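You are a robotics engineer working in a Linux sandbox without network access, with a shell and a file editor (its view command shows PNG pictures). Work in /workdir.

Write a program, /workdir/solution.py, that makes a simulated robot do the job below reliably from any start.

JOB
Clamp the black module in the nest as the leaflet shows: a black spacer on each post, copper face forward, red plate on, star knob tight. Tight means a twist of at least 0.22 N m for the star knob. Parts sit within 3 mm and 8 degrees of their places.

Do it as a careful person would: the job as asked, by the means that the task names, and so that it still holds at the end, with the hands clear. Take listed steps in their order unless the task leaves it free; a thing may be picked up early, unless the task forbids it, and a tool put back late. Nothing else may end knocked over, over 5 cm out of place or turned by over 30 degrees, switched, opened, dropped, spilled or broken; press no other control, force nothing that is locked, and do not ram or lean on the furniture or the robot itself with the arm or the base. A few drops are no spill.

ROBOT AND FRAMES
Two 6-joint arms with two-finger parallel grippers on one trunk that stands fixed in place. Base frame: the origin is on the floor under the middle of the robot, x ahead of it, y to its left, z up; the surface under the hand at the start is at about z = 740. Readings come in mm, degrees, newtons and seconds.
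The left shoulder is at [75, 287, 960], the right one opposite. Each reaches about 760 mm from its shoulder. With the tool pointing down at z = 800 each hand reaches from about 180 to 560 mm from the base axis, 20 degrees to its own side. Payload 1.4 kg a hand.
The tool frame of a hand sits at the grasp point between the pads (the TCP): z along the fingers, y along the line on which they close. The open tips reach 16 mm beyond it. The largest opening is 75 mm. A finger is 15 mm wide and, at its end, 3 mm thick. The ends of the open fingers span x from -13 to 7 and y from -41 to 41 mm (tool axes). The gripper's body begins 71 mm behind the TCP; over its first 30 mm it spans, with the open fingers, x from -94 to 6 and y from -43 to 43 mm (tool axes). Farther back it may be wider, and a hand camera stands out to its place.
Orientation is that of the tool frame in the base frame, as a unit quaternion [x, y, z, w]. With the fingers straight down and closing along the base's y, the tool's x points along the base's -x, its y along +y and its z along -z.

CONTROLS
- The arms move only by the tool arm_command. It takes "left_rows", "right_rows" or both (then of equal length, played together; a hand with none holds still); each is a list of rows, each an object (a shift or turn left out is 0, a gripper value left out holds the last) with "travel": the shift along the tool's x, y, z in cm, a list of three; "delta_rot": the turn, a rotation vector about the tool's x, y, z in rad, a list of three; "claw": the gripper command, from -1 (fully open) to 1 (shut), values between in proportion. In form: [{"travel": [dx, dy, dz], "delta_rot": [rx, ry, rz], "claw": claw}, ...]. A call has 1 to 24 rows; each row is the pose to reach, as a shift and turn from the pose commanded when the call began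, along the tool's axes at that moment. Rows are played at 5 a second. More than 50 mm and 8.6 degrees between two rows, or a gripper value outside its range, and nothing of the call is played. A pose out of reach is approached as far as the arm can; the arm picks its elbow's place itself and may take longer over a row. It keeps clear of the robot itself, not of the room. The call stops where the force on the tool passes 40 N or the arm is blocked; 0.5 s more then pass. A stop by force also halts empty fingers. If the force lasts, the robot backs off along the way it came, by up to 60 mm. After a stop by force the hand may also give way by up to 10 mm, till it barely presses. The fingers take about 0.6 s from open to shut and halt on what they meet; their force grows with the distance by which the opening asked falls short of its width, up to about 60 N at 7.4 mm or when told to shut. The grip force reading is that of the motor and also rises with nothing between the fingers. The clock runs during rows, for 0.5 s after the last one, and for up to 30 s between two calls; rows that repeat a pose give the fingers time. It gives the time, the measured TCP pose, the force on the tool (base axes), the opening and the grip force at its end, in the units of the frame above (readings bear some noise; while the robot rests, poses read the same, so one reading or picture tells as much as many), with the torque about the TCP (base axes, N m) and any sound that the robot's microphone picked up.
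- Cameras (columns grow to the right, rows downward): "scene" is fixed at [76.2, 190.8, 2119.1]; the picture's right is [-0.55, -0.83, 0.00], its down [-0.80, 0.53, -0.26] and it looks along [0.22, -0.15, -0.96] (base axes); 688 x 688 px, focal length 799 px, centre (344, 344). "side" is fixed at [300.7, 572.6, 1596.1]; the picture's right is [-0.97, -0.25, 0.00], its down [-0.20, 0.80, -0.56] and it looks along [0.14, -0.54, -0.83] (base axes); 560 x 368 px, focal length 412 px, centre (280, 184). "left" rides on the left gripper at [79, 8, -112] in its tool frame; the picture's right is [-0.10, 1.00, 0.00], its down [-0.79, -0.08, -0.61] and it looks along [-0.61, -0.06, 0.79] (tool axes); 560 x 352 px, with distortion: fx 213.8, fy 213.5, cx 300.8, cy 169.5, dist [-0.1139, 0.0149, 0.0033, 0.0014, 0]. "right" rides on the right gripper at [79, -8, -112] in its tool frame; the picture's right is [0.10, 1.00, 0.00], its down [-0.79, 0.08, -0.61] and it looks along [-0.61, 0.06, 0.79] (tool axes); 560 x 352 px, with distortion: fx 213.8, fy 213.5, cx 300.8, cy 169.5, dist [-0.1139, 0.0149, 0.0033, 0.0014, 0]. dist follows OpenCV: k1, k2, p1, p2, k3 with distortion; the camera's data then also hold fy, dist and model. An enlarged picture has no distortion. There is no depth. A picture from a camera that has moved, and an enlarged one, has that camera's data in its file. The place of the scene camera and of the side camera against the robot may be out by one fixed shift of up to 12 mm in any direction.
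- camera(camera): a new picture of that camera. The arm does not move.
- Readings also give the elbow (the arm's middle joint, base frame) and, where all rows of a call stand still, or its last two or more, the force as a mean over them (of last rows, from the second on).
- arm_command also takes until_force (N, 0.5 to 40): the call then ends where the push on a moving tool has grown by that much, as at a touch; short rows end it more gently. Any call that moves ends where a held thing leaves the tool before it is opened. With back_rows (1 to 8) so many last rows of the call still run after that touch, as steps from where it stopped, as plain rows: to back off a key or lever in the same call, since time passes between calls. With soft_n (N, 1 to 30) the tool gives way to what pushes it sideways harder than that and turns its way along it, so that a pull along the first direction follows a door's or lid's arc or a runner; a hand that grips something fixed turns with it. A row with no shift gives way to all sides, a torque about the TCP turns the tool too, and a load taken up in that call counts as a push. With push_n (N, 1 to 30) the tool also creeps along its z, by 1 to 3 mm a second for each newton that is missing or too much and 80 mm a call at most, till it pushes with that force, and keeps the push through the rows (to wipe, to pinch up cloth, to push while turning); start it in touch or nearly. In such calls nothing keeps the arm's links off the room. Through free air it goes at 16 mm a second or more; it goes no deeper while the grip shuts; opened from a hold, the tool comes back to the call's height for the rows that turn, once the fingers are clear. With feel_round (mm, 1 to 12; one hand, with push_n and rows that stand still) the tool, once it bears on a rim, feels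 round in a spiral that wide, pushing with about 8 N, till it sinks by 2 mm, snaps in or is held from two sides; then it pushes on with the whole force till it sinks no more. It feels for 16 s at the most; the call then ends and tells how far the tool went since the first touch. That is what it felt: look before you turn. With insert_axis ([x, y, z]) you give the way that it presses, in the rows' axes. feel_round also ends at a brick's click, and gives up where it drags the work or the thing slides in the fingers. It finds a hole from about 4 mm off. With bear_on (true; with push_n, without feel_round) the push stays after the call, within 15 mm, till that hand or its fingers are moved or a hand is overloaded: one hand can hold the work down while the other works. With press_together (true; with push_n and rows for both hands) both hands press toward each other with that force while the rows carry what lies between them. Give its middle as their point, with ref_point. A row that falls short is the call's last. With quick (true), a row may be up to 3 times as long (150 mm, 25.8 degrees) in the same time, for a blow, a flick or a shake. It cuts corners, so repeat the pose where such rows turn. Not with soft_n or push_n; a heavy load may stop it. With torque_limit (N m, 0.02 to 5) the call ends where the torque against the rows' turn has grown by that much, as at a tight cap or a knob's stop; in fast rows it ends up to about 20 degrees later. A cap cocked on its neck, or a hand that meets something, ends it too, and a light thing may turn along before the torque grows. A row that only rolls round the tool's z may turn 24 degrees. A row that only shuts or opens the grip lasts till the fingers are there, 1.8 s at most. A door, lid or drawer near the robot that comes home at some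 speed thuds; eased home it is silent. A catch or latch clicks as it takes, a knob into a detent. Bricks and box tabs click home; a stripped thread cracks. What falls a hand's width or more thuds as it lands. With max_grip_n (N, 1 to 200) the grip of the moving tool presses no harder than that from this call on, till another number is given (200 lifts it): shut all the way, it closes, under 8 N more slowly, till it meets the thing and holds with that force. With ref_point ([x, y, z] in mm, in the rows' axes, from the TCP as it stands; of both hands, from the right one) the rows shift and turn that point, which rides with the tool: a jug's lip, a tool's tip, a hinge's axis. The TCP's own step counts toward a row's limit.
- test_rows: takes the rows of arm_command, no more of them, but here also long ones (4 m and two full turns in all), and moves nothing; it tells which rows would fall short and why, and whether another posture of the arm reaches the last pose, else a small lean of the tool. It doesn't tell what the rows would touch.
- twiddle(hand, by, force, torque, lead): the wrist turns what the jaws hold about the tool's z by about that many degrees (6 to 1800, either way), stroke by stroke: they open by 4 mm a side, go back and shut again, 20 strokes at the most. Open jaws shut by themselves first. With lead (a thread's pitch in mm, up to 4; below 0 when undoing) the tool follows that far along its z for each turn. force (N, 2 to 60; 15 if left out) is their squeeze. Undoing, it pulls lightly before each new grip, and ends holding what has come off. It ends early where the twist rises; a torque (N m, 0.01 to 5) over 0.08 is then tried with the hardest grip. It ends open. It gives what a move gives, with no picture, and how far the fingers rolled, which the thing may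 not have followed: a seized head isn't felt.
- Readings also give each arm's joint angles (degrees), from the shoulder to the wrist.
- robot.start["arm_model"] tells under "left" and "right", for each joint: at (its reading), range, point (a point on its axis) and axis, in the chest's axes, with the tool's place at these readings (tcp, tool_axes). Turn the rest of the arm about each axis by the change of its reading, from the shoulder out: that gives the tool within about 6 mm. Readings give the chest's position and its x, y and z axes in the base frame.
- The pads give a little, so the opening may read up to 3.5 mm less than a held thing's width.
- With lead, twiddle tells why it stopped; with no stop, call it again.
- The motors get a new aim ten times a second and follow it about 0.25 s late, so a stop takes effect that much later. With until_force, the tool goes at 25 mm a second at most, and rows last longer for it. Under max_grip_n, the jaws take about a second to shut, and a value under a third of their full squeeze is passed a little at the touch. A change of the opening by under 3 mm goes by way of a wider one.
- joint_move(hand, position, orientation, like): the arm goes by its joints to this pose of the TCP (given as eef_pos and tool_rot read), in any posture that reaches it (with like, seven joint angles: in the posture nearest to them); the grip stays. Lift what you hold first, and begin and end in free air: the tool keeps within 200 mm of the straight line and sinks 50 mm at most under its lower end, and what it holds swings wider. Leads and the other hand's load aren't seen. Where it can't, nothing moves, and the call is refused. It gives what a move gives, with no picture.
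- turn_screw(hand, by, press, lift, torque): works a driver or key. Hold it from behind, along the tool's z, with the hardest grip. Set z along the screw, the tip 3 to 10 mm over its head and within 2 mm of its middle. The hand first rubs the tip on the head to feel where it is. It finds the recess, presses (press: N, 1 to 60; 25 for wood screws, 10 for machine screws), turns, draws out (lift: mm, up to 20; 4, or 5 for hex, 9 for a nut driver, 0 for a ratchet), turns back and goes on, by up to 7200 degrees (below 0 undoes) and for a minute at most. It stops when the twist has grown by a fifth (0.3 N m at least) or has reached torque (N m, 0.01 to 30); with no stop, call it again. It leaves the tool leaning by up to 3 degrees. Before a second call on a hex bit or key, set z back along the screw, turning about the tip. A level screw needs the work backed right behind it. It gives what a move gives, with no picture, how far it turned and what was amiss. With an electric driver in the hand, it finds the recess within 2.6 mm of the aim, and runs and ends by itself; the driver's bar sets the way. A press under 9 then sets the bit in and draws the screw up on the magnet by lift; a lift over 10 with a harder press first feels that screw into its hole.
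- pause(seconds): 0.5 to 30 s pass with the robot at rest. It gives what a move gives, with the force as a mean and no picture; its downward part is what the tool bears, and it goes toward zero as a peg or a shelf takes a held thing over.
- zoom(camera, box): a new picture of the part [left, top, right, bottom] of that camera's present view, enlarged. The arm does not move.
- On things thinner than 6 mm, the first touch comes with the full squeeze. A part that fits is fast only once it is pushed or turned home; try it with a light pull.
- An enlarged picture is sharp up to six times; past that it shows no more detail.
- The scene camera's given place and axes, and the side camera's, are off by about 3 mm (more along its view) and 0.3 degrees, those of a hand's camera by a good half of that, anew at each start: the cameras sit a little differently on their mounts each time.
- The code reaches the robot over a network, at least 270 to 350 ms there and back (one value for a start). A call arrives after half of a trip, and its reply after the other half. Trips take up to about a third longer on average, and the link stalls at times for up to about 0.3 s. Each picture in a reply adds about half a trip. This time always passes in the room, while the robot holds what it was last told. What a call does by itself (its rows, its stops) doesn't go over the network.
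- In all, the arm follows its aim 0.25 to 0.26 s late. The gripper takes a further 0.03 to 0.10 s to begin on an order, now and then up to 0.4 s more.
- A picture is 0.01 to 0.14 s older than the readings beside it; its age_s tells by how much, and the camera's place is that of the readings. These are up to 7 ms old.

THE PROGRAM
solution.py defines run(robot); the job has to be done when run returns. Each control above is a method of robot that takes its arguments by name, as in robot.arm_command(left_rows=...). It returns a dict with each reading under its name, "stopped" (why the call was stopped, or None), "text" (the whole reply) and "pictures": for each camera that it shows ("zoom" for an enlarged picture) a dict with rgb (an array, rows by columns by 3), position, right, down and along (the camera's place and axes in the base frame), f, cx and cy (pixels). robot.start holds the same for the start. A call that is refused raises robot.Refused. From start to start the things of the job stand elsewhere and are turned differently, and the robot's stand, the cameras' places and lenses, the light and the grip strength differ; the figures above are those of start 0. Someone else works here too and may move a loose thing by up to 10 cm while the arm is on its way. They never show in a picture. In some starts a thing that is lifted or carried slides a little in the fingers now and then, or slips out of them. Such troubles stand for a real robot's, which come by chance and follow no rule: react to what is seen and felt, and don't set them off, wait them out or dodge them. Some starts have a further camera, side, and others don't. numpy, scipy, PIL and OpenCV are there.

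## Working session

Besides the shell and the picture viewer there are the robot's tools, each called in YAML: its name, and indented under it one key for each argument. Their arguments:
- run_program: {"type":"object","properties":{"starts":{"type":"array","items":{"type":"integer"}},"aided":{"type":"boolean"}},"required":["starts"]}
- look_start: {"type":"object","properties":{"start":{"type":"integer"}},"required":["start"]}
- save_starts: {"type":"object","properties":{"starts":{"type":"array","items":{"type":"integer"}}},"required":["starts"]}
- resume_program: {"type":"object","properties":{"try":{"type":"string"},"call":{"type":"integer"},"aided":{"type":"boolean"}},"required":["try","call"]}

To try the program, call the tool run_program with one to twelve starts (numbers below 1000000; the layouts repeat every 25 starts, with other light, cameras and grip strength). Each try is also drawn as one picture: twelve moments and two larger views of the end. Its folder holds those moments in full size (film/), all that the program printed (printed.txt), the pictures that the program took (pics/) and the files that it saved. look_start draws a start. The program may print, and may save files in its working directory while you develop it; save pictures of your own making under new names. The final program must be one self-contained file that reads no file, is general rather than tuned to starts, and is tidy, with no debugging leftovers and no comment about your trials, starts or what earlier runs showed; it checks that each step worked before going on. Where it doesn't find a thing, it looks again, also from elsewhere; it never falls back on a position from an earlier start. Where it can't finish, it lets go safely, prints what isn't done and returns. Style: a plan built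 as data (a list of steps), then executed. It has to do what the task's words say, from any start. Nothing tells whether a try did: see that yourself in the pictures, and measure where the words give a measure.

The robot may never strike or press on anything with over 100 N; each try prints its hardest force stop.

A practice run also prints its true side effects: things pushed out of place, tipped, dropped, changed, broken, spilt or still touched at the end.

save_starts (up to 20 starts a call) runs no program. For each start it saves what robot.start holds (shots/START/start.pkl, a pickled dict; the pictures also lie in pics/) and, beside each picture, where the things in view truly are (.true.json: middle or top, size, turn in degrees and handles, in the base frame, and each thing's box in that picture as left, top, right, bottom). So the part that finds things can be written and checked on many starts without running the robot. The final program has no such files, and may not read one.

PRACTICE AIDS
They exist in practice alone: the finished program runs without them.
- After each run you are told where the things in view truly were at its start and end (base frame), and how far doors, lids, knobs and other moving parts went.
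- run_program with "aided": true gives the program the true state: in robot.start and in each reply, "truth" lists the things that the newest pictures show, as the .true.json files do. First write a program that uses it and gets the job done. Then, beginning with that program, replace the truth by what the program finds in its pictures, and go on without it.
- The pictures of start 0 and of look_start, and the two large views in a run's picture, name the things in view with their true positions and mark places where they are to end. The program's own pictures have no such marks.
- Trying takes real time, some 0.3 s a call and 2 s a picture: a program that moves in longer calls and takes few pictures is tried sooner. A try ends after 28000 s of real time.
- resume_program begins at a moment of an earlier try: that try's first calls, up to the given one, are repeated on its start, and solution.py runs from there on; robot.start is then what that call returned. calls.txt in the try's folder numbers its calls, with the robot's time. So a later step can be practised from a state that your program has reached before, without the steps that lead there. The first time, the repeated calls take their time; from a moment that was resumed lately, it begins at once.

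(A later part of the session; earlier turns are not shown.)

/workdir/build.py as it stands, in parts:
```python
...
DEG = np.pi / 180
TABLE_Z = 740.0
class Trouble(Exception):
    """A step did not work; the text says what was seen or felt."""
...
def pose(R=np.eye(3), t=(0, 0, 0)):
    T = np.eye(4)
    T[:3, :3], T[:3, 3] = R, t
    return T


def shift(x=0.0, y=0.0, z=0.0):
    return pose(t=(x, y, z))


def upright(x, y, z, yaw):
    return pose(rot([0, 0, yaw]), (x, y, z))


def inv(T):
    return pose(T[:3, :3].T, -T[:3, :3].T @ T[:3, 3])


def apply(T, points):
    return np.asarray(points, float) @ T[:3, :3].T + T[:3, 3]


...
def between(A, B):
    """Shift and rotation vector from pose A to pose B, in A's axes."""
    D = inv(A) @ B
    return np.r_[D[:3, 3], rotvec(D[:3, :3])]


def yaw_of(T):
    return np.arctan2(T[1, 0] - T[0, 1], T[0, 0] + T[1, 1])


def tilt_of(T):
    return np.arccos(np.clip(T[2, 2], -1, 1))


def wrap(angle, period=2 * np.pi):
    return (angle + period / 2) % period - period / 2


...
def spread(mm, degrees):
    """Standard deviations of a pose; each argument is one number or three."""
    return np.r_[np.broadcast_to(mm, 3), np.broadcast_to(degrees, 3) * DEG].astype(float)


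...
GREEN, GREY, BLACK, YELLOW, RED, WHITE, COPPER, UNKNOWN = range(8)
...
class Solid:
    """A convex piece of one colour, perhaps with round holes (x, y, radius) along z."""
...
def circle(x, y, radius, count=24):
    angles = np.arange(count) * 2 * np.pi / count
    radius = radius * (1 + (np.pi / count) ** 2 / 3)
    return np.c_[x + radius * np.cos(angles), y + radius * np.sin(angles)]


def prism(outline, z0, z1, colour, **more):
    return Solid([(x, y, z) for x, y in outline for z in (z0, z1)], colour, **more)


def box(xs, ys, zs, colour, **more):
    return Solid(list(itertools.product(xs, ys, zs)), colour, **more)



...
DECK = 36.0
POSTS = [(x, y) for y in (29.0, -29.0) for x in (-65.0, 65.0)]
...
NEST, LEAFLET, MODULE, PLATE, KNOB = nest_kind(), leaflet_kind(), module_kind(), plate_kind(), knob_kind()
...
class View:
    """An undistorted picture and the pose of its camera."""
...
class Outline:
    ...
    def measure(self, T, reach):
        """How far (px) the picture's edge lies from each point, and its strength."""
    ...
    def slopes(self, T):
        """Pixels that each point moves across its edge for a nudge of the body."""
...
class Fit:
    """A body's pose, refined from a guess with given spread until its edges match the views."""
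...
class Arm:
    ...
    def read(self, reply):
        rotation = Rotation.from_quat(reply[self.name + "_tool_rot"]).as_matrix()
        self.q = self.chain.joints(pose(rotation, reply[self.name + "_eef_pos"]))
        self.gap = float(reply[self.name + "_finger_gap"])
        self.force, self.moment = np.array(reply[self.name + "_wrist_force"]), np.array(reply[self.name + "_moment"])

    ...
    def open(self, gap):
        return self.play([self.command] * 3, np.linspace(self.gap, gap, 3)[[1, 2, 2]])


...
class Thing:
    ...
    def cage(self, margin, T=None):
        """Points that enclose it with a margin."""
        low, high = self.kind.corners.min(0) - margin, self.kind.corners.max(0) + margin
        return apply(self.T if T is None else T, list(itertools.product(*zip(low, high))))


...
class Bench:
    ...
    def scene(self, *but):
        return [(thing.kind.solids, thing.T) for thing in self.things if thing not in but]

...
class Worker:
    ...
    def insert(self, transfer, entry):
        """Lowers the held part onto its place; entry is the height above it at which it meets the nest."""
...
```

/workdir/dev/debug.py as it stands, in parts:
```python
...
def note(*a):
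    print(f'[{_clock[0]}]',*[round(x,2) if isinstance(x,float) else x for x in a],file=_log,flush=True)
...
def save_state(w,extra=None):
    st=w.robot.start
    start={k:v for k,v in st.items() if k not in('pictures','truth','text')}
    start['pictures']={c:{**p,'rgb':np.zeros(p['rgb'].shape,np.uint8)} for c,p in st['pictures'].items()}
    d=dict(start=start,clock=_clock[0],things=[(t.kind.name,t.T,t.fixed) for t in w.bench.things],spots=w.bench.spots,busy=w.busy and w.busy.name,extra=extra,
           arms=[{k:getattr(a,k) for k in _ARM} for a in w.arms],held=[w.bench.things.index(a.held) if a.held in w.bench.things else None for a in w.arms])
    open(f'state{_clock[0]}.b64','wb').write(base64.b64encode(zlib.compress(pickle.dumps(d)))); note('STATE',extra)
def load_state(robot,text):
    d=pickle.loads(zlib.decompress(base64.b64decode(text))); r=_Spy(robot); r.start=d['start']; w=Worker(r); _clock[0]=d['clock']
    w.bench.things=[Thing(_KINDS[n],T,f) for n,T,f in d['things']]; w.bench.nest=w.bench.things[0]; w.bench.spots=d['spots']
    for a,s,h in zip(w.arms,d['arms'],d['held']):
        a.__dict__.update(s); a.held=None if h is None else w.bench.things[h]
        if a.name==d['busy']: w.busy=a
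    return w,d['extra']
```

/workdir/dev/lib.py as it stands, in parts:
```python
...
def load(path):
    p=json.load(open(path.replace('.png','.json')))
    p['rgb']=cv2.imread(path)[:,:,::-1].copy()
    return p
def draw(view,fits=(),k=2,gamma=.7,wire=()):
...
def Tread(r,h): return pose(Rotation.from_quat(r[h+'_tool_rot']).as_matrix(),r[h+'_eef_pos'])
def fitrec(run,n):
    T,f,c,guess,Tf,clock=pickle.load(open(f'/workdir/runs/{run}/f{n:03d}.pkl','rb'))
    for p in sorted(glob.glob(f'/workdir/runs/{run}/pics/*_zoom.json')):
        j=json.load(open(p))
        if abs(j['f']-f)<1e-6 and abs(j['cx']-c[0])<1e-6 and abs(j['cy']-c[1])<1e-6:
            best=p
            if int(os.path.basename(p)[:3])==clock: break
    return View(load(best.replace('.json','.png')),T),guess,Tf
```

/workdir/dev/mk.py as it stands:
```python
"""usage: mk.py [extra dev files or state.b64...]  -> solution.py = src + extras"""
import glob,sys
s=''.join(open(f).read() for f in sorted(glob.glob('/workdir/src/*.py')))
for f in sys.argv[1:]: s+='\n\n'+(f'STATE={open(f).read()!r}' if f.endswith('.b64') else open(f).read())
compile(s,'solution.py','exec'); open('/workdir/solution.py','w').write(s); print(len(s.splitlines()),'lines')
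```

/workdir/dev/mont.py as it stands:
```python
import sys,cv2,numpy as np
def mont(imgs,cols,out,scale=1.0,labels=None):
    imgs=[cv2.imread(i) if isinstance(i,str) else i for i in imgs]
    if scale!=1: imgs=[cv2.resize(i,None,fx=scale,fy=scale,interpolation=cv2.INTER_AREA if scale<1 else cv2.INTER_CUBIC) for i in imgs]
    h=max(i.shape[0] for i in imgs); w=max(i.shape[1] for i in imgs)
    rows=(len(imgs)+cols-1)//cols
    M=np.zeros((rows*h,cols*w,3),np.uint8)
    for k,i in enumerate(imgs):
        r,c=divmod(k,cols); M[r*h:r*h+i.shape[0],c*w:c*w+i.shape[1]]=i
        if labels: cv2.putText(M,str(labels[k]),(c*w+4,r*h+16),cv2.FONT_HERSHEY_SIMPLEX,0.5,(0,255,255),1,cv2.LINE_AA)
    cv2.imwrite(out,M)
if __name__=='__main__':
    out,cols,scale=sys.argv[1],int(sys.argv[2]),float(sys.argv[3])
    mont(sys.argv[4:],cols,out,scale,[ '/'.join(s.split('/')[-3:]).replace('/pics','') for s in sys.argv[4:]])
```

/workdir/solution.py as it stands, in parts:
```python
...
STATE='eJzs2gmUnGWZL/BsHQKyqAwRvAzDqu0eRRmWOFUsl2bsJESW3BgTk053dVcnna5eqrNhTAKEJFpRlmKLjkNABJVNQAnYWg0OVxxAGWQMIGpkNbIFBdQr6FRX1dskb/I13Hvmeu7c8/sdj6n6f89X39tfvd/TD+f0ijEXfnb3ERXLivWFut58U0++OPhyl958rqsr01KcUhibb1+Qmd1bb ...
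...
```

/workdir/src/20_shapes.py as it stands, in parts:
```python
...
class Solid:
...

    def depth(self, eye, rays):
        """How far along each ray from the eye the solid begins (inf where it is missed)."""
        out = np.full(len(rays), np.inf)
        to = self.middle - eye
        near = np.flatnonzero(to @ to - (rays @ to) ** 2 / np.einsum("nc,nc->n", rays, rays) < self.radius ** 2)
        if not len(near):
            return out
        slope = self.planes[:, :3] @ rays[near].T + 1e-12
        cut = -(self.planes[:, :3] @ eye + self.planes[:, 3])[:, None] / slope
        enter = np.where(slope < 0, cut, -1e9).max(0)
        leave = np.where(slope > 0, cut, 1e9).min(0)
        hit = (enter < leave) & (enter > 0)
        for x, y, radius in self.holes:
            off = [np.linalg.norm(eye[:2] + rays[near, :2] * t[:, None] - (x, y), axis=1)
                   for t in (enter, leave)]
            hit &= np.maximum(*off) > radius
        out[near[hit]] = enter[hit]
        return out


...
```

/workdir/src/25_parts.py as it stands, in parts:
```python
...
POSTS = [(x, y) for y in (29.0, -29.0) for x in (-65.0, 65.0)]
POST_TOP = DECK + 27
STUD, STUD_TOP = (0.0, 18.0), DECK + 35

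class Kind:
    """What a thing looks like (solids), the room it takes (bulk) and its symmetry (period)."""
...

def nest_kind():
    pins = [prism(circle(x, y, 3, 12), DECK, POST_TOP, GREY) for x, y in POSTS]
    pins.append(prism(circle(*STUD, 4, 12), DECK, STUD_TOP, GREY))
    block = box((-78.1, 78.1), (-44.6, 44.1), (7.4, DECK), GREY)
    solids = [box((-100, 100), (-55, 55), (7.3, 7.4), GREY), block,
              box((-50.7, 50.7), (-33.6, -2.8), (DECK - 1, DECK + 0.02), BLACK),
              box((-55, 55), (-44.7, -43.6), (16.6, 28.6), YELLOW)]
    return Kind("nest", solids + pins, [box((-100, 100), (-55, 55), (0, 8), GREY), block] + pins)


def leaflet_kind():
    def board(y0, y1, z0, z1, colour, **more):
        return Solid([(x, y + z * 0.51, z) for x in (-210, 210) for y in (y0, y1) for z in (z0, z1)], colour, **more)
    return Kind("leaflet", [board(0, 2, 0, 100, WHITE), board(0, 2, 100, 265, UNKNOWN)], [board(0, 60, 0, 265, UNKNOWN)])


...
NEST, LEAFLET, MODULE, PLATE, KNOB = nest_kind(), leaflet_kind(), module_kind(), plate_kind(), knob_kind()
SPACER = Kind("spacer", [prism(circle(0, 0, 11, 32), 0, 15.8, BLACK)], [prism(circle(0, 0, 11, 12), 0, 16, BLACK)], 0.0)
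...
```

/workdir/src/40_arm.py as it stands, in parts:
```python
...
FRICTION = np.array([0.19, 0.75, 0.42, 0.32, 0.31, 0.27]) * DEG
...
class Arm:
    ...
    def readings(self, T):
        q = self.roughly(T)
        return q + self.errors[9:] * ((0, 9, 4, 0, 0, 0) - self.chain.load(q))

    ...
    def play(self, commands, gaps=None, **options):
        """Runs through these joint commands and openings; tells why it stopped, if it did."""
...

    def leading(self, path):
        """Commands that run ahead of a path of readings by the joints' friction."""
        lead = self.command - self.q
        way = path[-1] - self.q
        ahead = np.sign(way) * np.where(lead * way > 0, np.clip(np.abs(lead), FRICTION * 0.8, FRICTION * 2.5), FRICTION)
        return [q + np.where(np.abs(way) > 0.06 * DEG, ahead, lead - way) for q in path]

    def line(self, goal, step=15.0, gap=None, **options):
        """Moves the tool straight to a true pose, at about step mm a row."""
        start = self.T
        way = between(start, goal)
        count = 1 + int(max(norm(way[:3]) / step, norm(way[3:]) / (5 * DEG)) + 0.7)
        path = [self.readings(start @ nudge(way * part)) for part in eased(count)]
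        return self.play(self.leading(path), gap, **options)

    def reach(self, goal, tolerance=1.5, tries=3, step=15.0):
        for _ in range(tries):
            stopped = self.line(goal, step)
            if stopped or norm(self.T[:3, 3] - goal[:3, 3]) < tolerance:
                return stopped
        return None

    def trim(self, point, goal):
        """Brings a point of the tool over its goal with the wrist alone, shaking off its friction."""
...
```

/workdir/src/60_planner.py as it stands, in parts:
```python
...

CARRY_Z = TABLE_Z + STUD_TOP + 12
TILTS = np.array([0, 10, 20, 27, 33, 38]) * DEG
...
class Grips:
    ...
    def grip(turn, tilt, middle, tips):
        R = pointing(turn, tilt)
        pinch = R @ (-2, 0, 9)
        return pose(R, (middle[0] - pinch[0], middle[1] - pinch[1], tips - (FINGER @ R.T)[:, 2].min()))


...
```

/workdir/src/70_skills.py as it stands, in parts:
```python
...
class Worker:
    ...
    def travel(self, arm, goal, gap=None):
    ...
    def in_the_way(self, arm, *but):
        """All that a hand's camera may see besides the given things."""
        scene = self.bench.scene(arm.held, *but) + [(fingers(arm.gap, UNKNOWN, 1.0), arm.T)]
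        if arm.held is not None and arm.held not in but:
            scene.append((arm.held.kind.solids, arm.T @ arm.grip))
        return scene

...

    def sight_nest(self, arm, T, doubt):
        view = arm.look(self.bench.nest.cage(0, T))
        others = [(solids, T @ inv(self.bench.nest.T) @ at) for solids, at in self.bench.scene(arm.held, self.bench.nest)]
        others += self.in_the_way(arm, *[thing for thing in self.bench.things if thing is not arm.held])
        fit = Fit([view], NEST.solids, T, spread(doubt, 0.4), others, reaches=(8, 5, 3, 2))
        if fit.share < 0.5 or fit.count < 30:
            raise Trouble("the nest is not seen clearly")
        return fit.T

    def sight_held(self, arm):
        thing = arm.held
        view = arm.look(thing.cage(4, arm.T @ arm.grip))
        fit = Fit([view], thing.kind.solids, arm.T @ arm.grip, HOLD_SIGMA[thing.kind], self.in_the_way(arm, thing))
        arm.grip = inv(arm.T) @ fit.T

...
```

View /tmp/m.png

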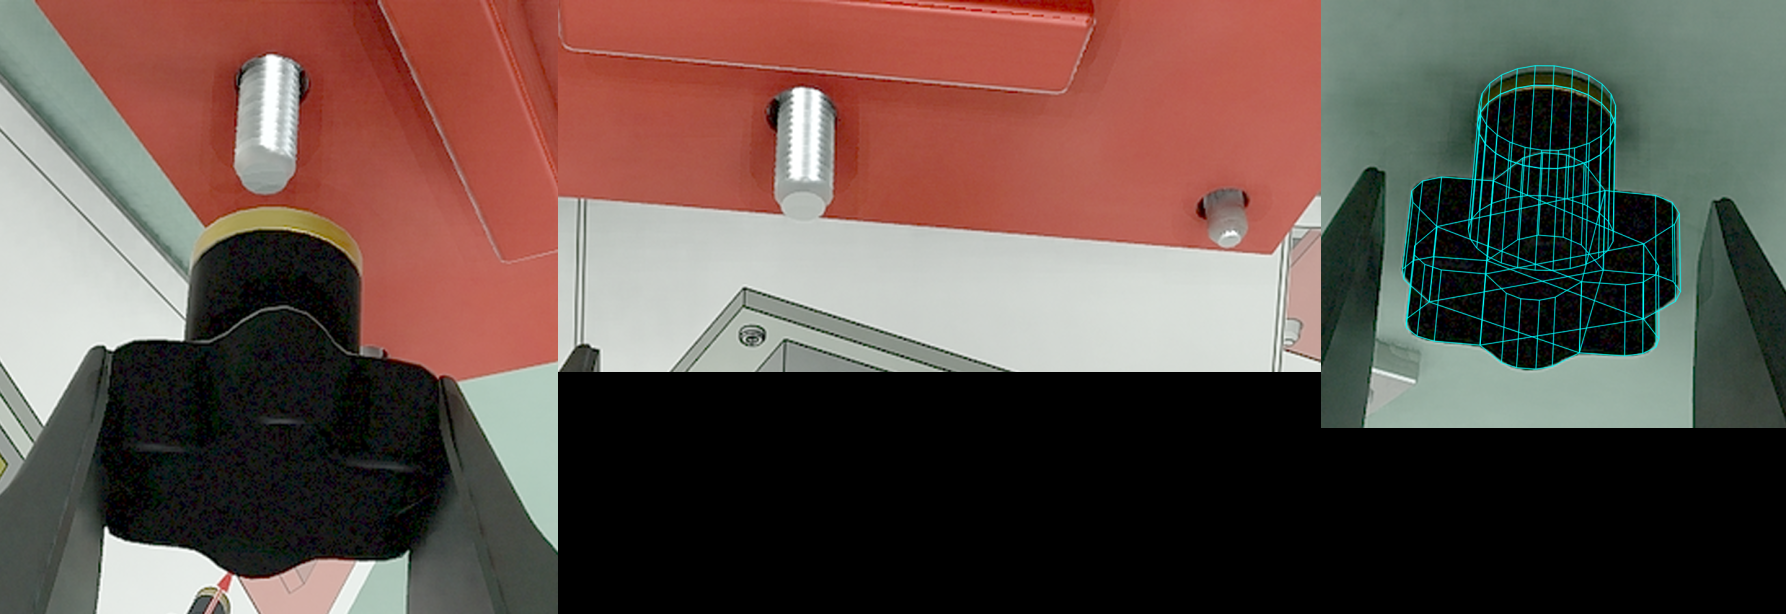

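```bash
cd /workdir; python3 - <<'EOF'
s=open('dev/lib.py').read()
s=s[:s.index('def fitrec')]+'''def fitrec(run,n,skip=0):
    T,f,c,guess,Tf,clock=pickle.load(open(f'/workdir/runs/{run}/f{n:03d}.pkl','rb'))
    L=[l.split() for l in open(f'/workdir/runs/{run}/calls.txt') if l[0].isdigit()]
    after=sum(1 for l in L if l[3]=='zoom' and int(l[0])>clock)
    p=sorted(glob.glob(f'/workdir/runs/{run}/pics/*_zoom.png'))[-1-after]
    v=View(load(p),T); assert abs(v.f-f)<.2,(v.f,f)
    return v,guess,Tf
def fits(run):
    return [(int(l.split()[2]),l.split()[3],int(l.split()[0][1:-1])) for l in open(f'/workdir/runs/{run}/log.txt') if ' fit ' in l]
'''
open('dev/lib.py','w').write(s)
EOF
cat > /tmp/g.py <<'EOF'
import sys; sys.path.insert(0,'/workdir/dev')
from ba import *
def pin(x,y,r,top,rt,tl): return Solid([(u,v,z) for rr,z in((r,DECK),(r,top-tl),(rt,top)) for u,v in circle(x,y,rr,12)],GREY)
def mk(g,n):
    S=[box((-100,100),(g['by0'],g['by1']),(g['bz']-.1,g['bz']),GREY),box((-g['kx'],g['kx']),(g['ky0'],g['ky1']),(g['bz'],g['H']),GREY),
       box((-g['px'],g['px']),(g['py0'],g['py1']),(g['H']-1,g['H']+.02),BLACK),box((-g['lx'],g['lx']),(g['ky0']-.1,g['ky0']+1),(g['lz0'],g['lz1']),YELLOW)]
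    S+=[pin(x,y,3,g['pt'],1.8,3) for x,y in POSTS]+[pin(0,18,4,g['st'],2.8,3)]
    S+=[prism(circle(x,y,11,24),36,g['sh'],BLACK) for x,y in POSTS[:n]]
    if n==5: S+=PL
    return S
PL=[box((-78,78),(-39.9,39.9),(52,58),RED),box((-30,30),(-15,-5),(58,73),RED)]
g=dict(by0=-55,by1=55,bz=7.4,kx=78.1,ky0=-44.6,ky1=44.1,H=36,px=50.7,py0=-33.6,py1=-2.8,lx=55,lz0=16.6,lz1=28.6,pt=63,st=72,sh=51.8)
items=[]
for run in('011_start5','011_start10'):
    st=[int(l.split()[0][1:-1]) for l in open(f'/workdir/runs/{run}/log.txt') if 'STATE' in l]; seen=set()
    for n,who,clock in fits(run):
        k=sum(clock>s for s in st)-1
        if who=='sight_nest' and 1<=k<=4 and sum(1 for s in seen if s[0]==k)<2 or who=='calibrate' and n not in(6,12):
            seen.add((k,n)); v,gu,T=fitrec(run,n); 
            tool=v.T@inv(pose(np.array([[.0976,-.786,-.61],[.995,.077,.06],[0,-.613,.79]]),(79,0,-112)))
            L=[(LEAFLET.solids[:0]+[Solid(s.points*(1.6,1,1)-(0,15,0),UNKNOWN) for s in LEAFLET.solids],T@shift(y=85)),([box((-60,25 if k==4 else 15),(-40,40) if k>=0 else (-60,60),(-60,45 if k==4 else 25),UNKNOWN)],tool)]
            items.append(dict(views=[v],T=T,guess=T,sigma=spread(5,1),others=L,n=max(k,0)))
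for n in(1,3):
    v,gu,T=fitrec('012_start5',n); tool=v.T@inv(pose(np.array([[.0976,-.786,-.61],[.995,.077,.06],[0,-.613,.79]]),(79,-8,-112)))
    items.append(dict(views=[v],T=T,guess=T,sigma=spread(5,1),others=[([box((-60,12),(-40,40),(-60,40),UNKNOWN)],tool),([Solid(s.points*(1.6,1,1)-(0,15,0),UNKNOWN) for s in LEAFLET.solids],T@shift(y=85))],n=5))
free=list(g)
import ba
src=open('/workdir/dev/ba.py').read()
for it in range(4):
    Hs=np.eye(len(free))*.05; bs=np.zeros(len(free)); sh=[]
    bb=lambda S:np.array([[s.points.min(0),s.points.max(0)] for s in S]); M={n:(mk(g,n),[(bb(mk({**g,k:g[k]+.1},n))-bb(mk(g,n)))/.1 for k in free]) for n in range(6)}
    for I in items:
        S,dB=M[I['n']]; B0=bb(S)
        f=Fit(I['views'],S,I['guess'],I['sigma'],I['others'],start=I['T'],reaches=(4,3)); I['T']=f.T; I['fit']=f
        o=f.outlines[0]; J=o.slopes(f.T); lo,hi=B0[o.owner,0],B0[o.owner,1]; fr=(o.points-lo)/(hi-lo)
        G=np.stack([((d[o.owner,0]*(1-fr)+d[o.owner,1]*fr)*J[:,:3]).sum(1) for d in dB],1); off,st=o.measure(f.T,4)
        w=np.clip((st-.15)/.3,0,1)/(1+(off/max(.8,2*.6**it))**2)**2
        A=np.c_[J,G]; H=(A.T*w)@A; b=(A.T*w)@off; H[:6,:6]+=np.diag(I['sigma']**-2.); b[:6]-=between(I['guess'],f.T)/I['sigma']**2
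        K=np.linalg.solve(H[:6,:6],H[:6,6:]); Hs+=H[6:,6:]-H[6:,:6]@K; bs+=b[6:]-K.T@b[:6]; sh.append(f.share)
    for k,x in zip(free,np.linalg.solve(Hs,bs)): g[k]+=x
print(len(items),np.mean(sh),{k:(round(float(g[k]),2),round(float(s),2)) for k,s in zip(free,np.sqrt(np.diag(np.linalg.inv(Hs))))})
mont([draw(items[i]['views'][0],[items[i]['fit']],k=1,wire=[(M[5][0][4:9],items[i]['T'])]) for i in(14,16,33,-1)],2,'/tmp/m.png')
EOF
python3 /tmp/g.py
```

```text
38 0.9472996510228026 {'by0': (-54.77, 0.07), 'by1': (54.98, 0.15), 'bz': (6.84, 0.11), 'kx': (77.84, 0.18), 'ky0': (-44.57, 0.07), 'ky1': (44.0, 0.16), 'H': (35.52, 0.11), 'px': (50.75, 0.05), 'py0': (-33.58, 0.06), 'py1': (-2.5, 0.07), 'lx': (54.96, 0.08), 'lz0': (16.11, 0.13), 'lz1': (27.88, 0.13), 'pt': (62.84, 0.2), 'st': (74.92, 2.75), 'sh': (51.25, 0.15)}
```

View /tmp/m.png

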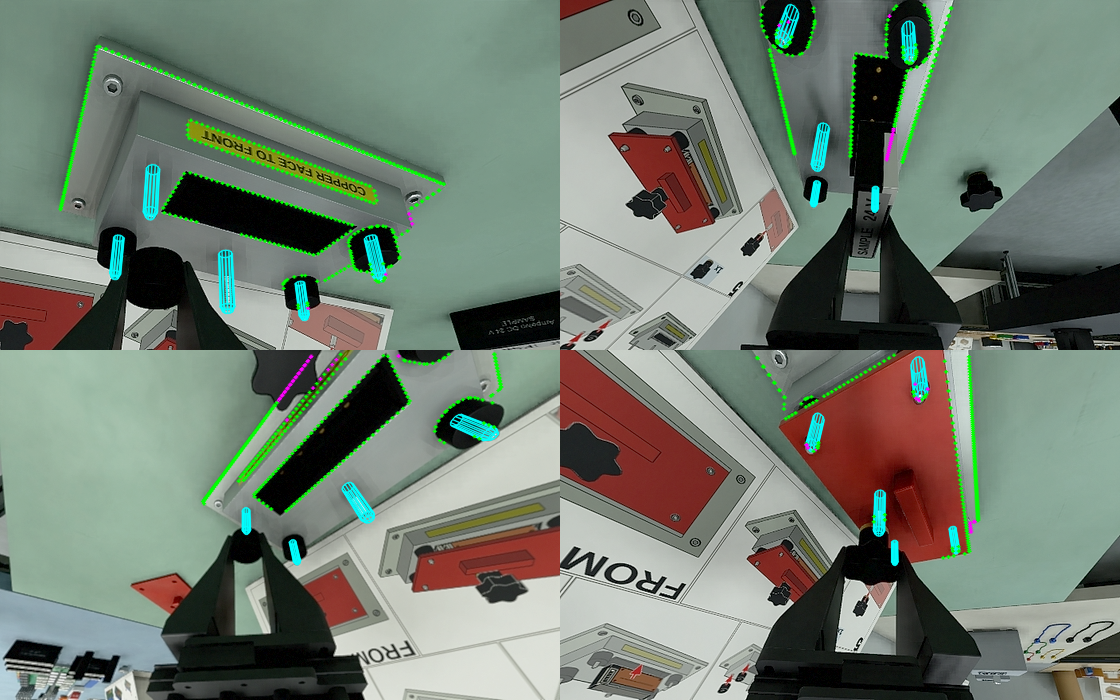

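```bash
cd /workdir; python3 - <<'EOF'
s=open('src/25_parts.py').read()
a=s.index('def nest_kind'); b=s.index('def leaflet_kind')
s=s[:a]+'''def nest_kind():
    def pin(x, y, radius, top):
        rings = ((radius, DECK), (radius, top - 3), (radius - 1.2, top))
        return Solid([(u, v, z) for r, z in rings for u, v in circle(x, y, r, 12)], GREY)

    pins = [pin(x, y, 3, POST_TOP) for x, y in POSTS] + [pin(*STUD, 4, STUD_TOP)]
    block = box((-78, 78), (-44.6, 44), (7.3, DECK), GREY)
    solids = [box((-100, 100), (-54.9, 54.9), (7.2, 7.3), GREY), block,
              box((-50.7, 50.7), (-33.6, -2.5), (DECK - 1, DECK + 0.02), BLACK),
              box((-55, 55), (-44.7, -43.6), (16.5, 28.4), YELLOW)]
    return Kind("nest", solids + pins, [box((-100, 100), (-55, 55), (0, 8), GREY), block] + pins)


'''+s[b:]
s=s.replace("POST_TOP = DECK + 27","POST_TOP = DECK + 27.5").replace("DECK + 35","DECK + 39.5")
open('src/25_parts.py','w').write(s)
s=open('src/20_shapes.py').read()
s=s.replace('''    def depth(self''','''    def moved(self, T):
        """A copy at another pose, without its holes."""
        return Solid(apply(T, self.points), self.colour)

    def depth(self''')
open('src/20_shapes.py','w').write(s)
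s=open('src/40_arm.py').read()
a=s.index('    def leading'); b=s.index('    def line')
s=s[:a]+'''    def leading(self, path):
        """Commands that run ahead of a path of readings by the joints' friction."""
        lead, at, commands = self.command - self.q, self.q, []
        short = np.abs(np.subtract(path, at)).max(0) < 2 * DEG
        proven = np.clip(lead, -2.5 * FRICTION, 2.5 * FRICTION) * short
        for q in path:
            moves, way = np.abs(q - at) > 0.06 * DEG, np.sign(q - at)
            lead = np.where(moves, way * np.where(proven * way > 0.8 * FRICTION, proven * way, FRICTION), lead)
            at = np.where(moves, q, at)
            commands.append(at + lead)
        return commands

'''+s[b:]
open('src/40_arm.py','w').write(s)
s=open('src/60_planner.py').read()
s=s.replace("CARRY_Z = TABLE_Z + STUD_TOP + 12","CARRY_Z = TABLE_Z + STUD_TOP + 10")
open('src/60_planner.py','w').write(s)
s=open('src/70_skills.py').read()
a=s.index('    def sight_nest'); b=s.index('    def sight_held')
s=s[:a]+'''    def sight_nest(self, arm, T, doubt, *closer):
        """Where the hand's camera sees the nest, by its own edges and those of the parts on its posts."""
        nest = self.bench.nest
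        views = [arm.look(nest.cage(0, T)), *closer]
        on_posts = [thing for thing in self.bench.things if thing.fixed and thing.kind in (SPACER, PLATE)]
        solids = NEST.solids + [solid.moved(inv(nest.T) @ thing.T) for thing in on_posts for solid in thing.kind.solids]
        others = [(part, T @ inv(nest.T) @ at) for part, at in self.bench.scene(arm.held, nest, *on_posts)]
        others += self.in_the_way(arm, *[thing for thing in self.bench.things if thing is not arm.held])
        fit = Fit(views, solids, T, spread(doubt, 0.4), others, reaches=(8, 5, 3, 2))
        if fit.share < 0.5 or fit.count < 15:
            raise Trouble("the nest is not seen clearly")
        return fit.T

'''+s[b:]
open('src/70_skills.py','w').write(s)
EOF
cat > dev/p2.py <<'EOF'
def run(robot):
    w,goal=load_state(robot,STATE); arm=w.busy; nest=w.bench.nest.T; yaw0=yaw_of(inv(nest)@goal)
    def tool(yaw,h): return nest@upright(*STUD,DECK+22+h,yaw0+yaw*DEG)@inv(arm.grip)
    def err():
        T=inv(nest@shift(*STUD,DECK+22))@arm.T@arm.grip
        return np.r_[T[:3,3],wrap(yaw_of(T)-yaw0)/DEG,tilt_of(T)/DEG,arm.gap],arm.force,np.array2string(arm.moment,precision=2)
    def push(mm):
        q=arm.q; return arm.readings(shift(z=-mm)@arm.T)-q
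    def look(h):
        v=arm.look(arm.held.cage(8,arm.T@arm.grip)); K=nest@upright(*STUD,DECK+22+h,yaw0-30*DEG)
        f=Fit([v],KNOB.solids,K,spread((1,1,3),(1.5,1.5,5)),w.in_the_way(arm,arm.held)); note('knob',between(nest@upright(*STUD,DECK+22,yaw0-30*DEG),f.T)/[1,1,1,DEG,DEG,DEG])
    w.travel(arm,tool(30,30)); w.sight_held(arm); nest=w.sight_nest(arm,nest,4)
    arm.reach(tool(30,22),1.2,3,step=8); nest=w.sight_nest(arm,nest,1.5); note(*err())
    arm.trim(arm.grip[:3,3],tool(30,22)); note(*err())
    for h in(15,11):
        arm.line(tool(30,h),3); note('down',h,*err())
    h=err()[0][2]
    for k in range(10):
        if k:
            path=[arm.readings(tool(y,h)) for y in np.linspace(-30,30,10)[1:]]; arm.play(arm.leading(path)); note('back',*err())
            arm.play([arm.command]*3,[30,0,0]); note('shut',*err())
        deep=7 if k<6 else 0
        path=[arm.readings(tool(y,h-deep)) for y in np.linspace(30,-30,10)]; arm.play(arm.leading(path),torque_limit=0.4)
        note('turned',*err()); q=arm.q
        if k in(0,1,2,5):
            arm.line(tool(-30,err()[0][2]+6),3); note(' pulled',*err())
            arm.line(tool(-30,h-3),3); note(' again',*err())
        h=min(h,err()[0][2])
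        arm.play([arm.q]*4,[0,0,48,48]); note('open',*err())
        if k in(0,1,5,9): look(h)
    save_state(w,(nest,yaw0,h))
EOF
python3 dev/mk.py dev/debug.py runs/011_start5/state252.b64 dev/p2.py
```

```text
1234 lines
```

resume_program:
  try: "runs/011_start5"
  call: 252

```text
start 5: the program ran to its end; ended at 560 s after 60 calls; force stops 0; side effects: none; picture: runs/013_start5/film.png
truly, at the start (base frame, mm): sample module middle [583.0, 237.0, 761.0], turned 154.0 degrees; clamp plate middle [520.0, -330.0, 750.0], turned -69.0 degrees; nest spacer middle [441.0, 177.0, 748.0], turned 136.0 degrees; nest spacer middle [384.0, 123.0, 748.0], turned 5.0 degrees; nest spacer middle [484.0, 82.0, 748.0], turned 44.0 degrees; nest spacer middle [402.0, -110.0, 748.0], turned -117.0 degrees; star knob middle [408.0, 1.0, 757.0], turned 89.0 degrees
truly, at the end (base frame, mm): sample module middle [535.0, -73.0, 771.0], turned -90.0 degrees; clamp plate middle [552.0, -73.0, 802.0], turned -90.0 degrees; nest spacer middle [524.0, -8.0, 784.0], turned 126.0 degrees; nest spacer middle [582.0, -138.0, 784.0], turned -28.0 degrees; nest spacer middle [524.0, -138.0, 784.0], turned 19.0 degrees; star knob middle [571.0, -73.0, 820.0], turned -91.0 degrees; nest leaflet middle [739.0, -58.0, 873.0], turned -86.0 degrees; electronic load middle [483.0, 670.0, 799.0], turned -90.0 degrees
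```

```bash
cd /workdir/runs/013_start5; cat log.txt | sed 's/  */ /g' | cut -c1-120| head -70; python3 ../../dev/mont.py /tmp/m.png 3 0.8 f00[3-7].jpg
```

```text
[254] fit 1 sight_held 0.84 59 [ 0.3 -0. 0.5 0.1 0.1 0. ] [0.25 0.28 0.19]
[255] fit 2 sight_nest 0.83 217 [ 0.7 1.3 -0.5 0.2 0.1 0. ] [0.34 0.11 0.39]
[259] fit 3 sight_nest 0.84 217 [ 0.1 0.3 0.8 0.3 0. -0.1] [0.33 0.11 0.36]
[259] [ 0.7 2.1 22. 29.9 0.2 35.4] [-2.9 -1.5 -1.6] [ 0.01 -0.06 0.07]
[260] [-0.2 -1.5 22. 30.1 0.7 35.4] [-3.8 -0.8 -1.5] [ 0.02 -0.02 0.02]
[261] down 15 [-0.2 -2.5 15.2 30.1 0.6 35.4] [4.6 1.9 0.4] [ 0.02 0.03 -0.03]
[262] down 11 [ 0.3 0.1 15.1 29.9 0.2 35.4] [3.3 0.8 1.8] [ 0.01 0.07 -0.01]
[263] turned [ 0.1 -0. 6.7 -28.6 0.6 35.4] [-2.8 -1.7 -0.3] [-0.51 0.31 0.09]
[264] pulled [ 1.9 0.8 7. -29.9 0.4 35.4] [-9.4 -4.8 -3.1] [-0.28 -0.21 0.07]
[265] again [ -0.3 0.1 7.8 -30.2 0.3 35.4] [-5.9 -2.7 -4.3] [-0.08 -0.4 0.03]
[266] open [ 0.5 0.5 7. -30.2 0.4 48.5] [-0.7 0.3 -0.8] [ 0.03 -0.02 -0.02]
[267] fit 4 look 1.0 103 [ 0.6 0.5 -1.2 0.2 0.3 0.2] [0.34 0.44 0.26]
[267] knob [0.6 0.5 6.6 0.2 0.3 0.2]
[268] back [-0.8 -0.4 6.7 30. 0.3 48.5] [-11.5 -3.6 -1.2] [-0.05 -0.06 -0.03]
[269] shut [-0.5 0.1 7.1 30. 0.2 35.5] [-4.4 -0.1 0. ] [-0.07 -0.04 0. ]
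[270] STOPPED stopped in row 3 (right hand): the torque grew by the amount asked; the commanded pose is now the measured
[270] turned [-1.5 -0.2 7.3 28.4 0.6 35.5] [-8.4 -2. -2.6] [ 0.04 0.54 -0.08]
[271] pulled [ -0.7 -0.4 7. -28.3 0.8 35.5] [-10. -5.5 -2.8] [-0.05 -0.3 0.1 ]
[272] again [ 1.3 1. 7.5 -28.6 0.5 35.3] [8.4 4.7 1.3] [-0.35 0.36 0.03]
[273] open [ 1.2 0.8 7.2 -27.8 0.6 48.5] [1.5 1.3 0.2] [-0.02 0.02 -0.02]
[274] fit 5 look 1.0 104 [ 0.8 0.8 -0.9 0.1 0.3 2. ] [0.35 0.44 0.26]
[274] knob [0.8 0.8 6.6 0.1 0.3 2. ]
[275] back [-1. -0.8 6.9 31.1 0.4 48.5] [-9.6 -2. -0.8] [ 0. -0.01 -0.08]
[276] shut [-0.4 0.2 7. 31.1 0.3 35.6] [-3.5 -0.6 -0.2] [-0.12 -0.02 -0.09]
[277] turned [ -0.2 0.2 6.5 -27.8 1. 35.6] [-5.2 -3. 0.7] [-0.38 0.27 0.13]
[278] pulled [ 1.5 0.9 6.6 -28.5 0.8 35.6] [-7.3 -3.4 -0.4] [-0.13 -0.23 0.08]
[279] again [ 1.6 1.3 7.1 -28.7 0.7 35.6] [ 2.9 2.1 -0.3] [-0.19 -0.13 0.09]
[280] open [ 1.8 1.2 6.9 -28.1 0.9 48.2] [-3.7 -1. -0.7] [ 0. -0.02 -0.05]
[281] back [-0.2 -0.2 6.7 30.9 0.6 48.2] [-8.7 -3.1 -1.2] [ 0. -0.07 -0.06]
[282] shut [-0.2 -0.1 6.8 31.3 0.6 35.7] [-12.3 -4.4 0. ] [ 0.04 -0.33 -0.08]
[283] turned [ 0.4 0.2 6.3 -28.2 0.8 35.5] [-1.7 -1.2 2.9] [-0.22 0.08 0.14]
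[284] open [ 0.7 0.4 6.6 -27.3 1. 47.4] [0.3 1.1 0.1] [ 0. -0.01 0.01]
[285] back [-1.6 -1.1 5.8 31. 0.4 47.4] [-11. -3.1 -1. ] [-0.02 -0.04 -0.06]
[286] shut [-0.5 0.3 6.3 31.1 0.5 35.7] [-2.6 -0.9 1.3] [-0.11 -0.07 0. ]
[287] STOPPED stopped in row 8 (right hand): the torque grew by the amount asked; the commanded pose is now the measured
[287] turned [-0.6 0.6 6.4 -4.9 0.9 35.7] [-1.4 -1.6 -0.6] [ 0.08 0.08 -0.1 ]
[288] open [-0.7 0.6 6.4 -4.9 1. 47.6] [ 0.8 -0.7 0.2] [-0.03 -0.02 -0.04]
[289] back [-1.6 -1.2 5.3 30.4 0. 47.6] [-0.9 -0.1 -0.3] [-0.05 0. -0.05]
[290] shut [-0.8 0.2 4.8 30.3 0.2 39.6] [-3.7 -1.3 0.2] [-0.13 -0.08 -0.04]
[291] turned [ 0.8 1. 4.2 -28.6 1.1 39.6] [-8.9 -3.1 0.6] [-0.39 0.05 0.09]
[292] pulled [ 1.6 1.4 5.9 -29.3 0.8 39.6] [-2.7 -1.9 -3.8] [-0.41 -0.19 0.02]
[293] again [ 1.3 1.4 5.5 -29.3 0.7 39.6] [7.4 3.1 0.8] [-0.39 0.08 0.01]
[294] open [ 1.1 1.2 5.1 -29.1 0.9 48.4] [-4.6 -1.8 -1.4] [-0.01 -0.09 -0.05]
[295] fit 6 look 0.1 10 [ 0.2 0.2 0. -0.3 0.2 -0.2] [0.72 0.83 0.5 ]
[295] knob [ 0.2 0.2 5.5 -0.3 0.2 -0.2]
[296] back [-1.1 -1.3 4.7 30.3 0.1 48.4] [-13.4 -3.4 -0.8] [-0.03 -0.03 -0.07]
[297] shut [-0.5 -0.1 4.7 30.3 0.1 39.2] [-2.8 -0.8 0.8] [-0.07 0.02 -0.04]
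[298] turned [ 0.8 0.4 4.6 -28.3 1. 39.2] [-4.7 -2.6 -0.8] [-0.48 0.19 0.09]
[299] open [ 0.4 0.5 5. -28. 1.2 48.4] [2.1 0.4 0.8] [ 0.01 0.03 -0.04]
[300] back [-1.6 -1. 3.6 30.1 0.1 48.4] [-2. -1.1 -0.5] [-0.03 -0.04 -0.04]
[301] shut [-0.8 0.4 3.2 30.4 0.4 39.5] [-8.8 -2.8 0.2] [-0.06 -0.24 -0.03]
[302] turned [ 1. 0.9 3.1 -28.6 1.1 39.7] [-5.9 -3.8 -0.5] [-0.37 0.02 0.12]
[303] open [ 0.6 0.9 3.3 -28.4 1.3 47.6] [4.8 2.4 0.2] [-0.01 0.02 0.02]
[304] back [-1.4 -1.8 2.8 30.2 0.1 47.6] [-12.4 -4.1 -1.3] [ 0.04 -0.05 -0.03]
[305] shut [-0.3 -0. 2.5 30.3 0.2 39.9] [2.5 1.6 2.2] [-0.13 0.05 -0.01]
[306] turned [ 0.9 0.1 2.1 -28.9 1. 39.9] [-6.5 -2.9 -0.2] [-0.44 0.01 0.09]
[307] open [ 0.6 0.2 2.5 -28.6 1.2 47.4] [1.8 0.9 0.5] [-0.03 0. -0.04]
[308] back [-2.3 -0.8 1.1 30.3 0.2 47.4] [-11. -3.5 -0.2] [ 0.01 -0.03 -0.06]
[309] shut [-1. 0.7 1.2 30.7 0.3 39.6] [-8. -1.6 0. ] [-0.08 -0.42 -0.09]
[310] turned [ 0.9 1.3 0.9 -28.9 1.2 39.6] [-9.6 -4.9 -0.6] [-0.32 -0.34 0.13]
[311] open [ 1. 0.8 0.4 -28.6 1.4 47.5] [2.9 1.5 1.5] [-0.02 0.06 -0.05]
[312] fit 7 look 0.29 27 [ 0.1 -0.1 1.8 0.4 -0.1 -0.2] [0.53 0.72 0.44]
[312] knob [ 0.1 -0.1 2.7 0.4 -0.1 -0.2]
[312] STATE (array([[ 0. , 1. , -0. , 546.6],
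 [ -1. , 0. , -0. , -65. ],
 [ -0. , 0. , 1. , 740.3],
 [ 0. , 0. , 0. , 1. ]]), np.float64(3.905820179809117e-17), np.float64(0.8879387555597944))
```

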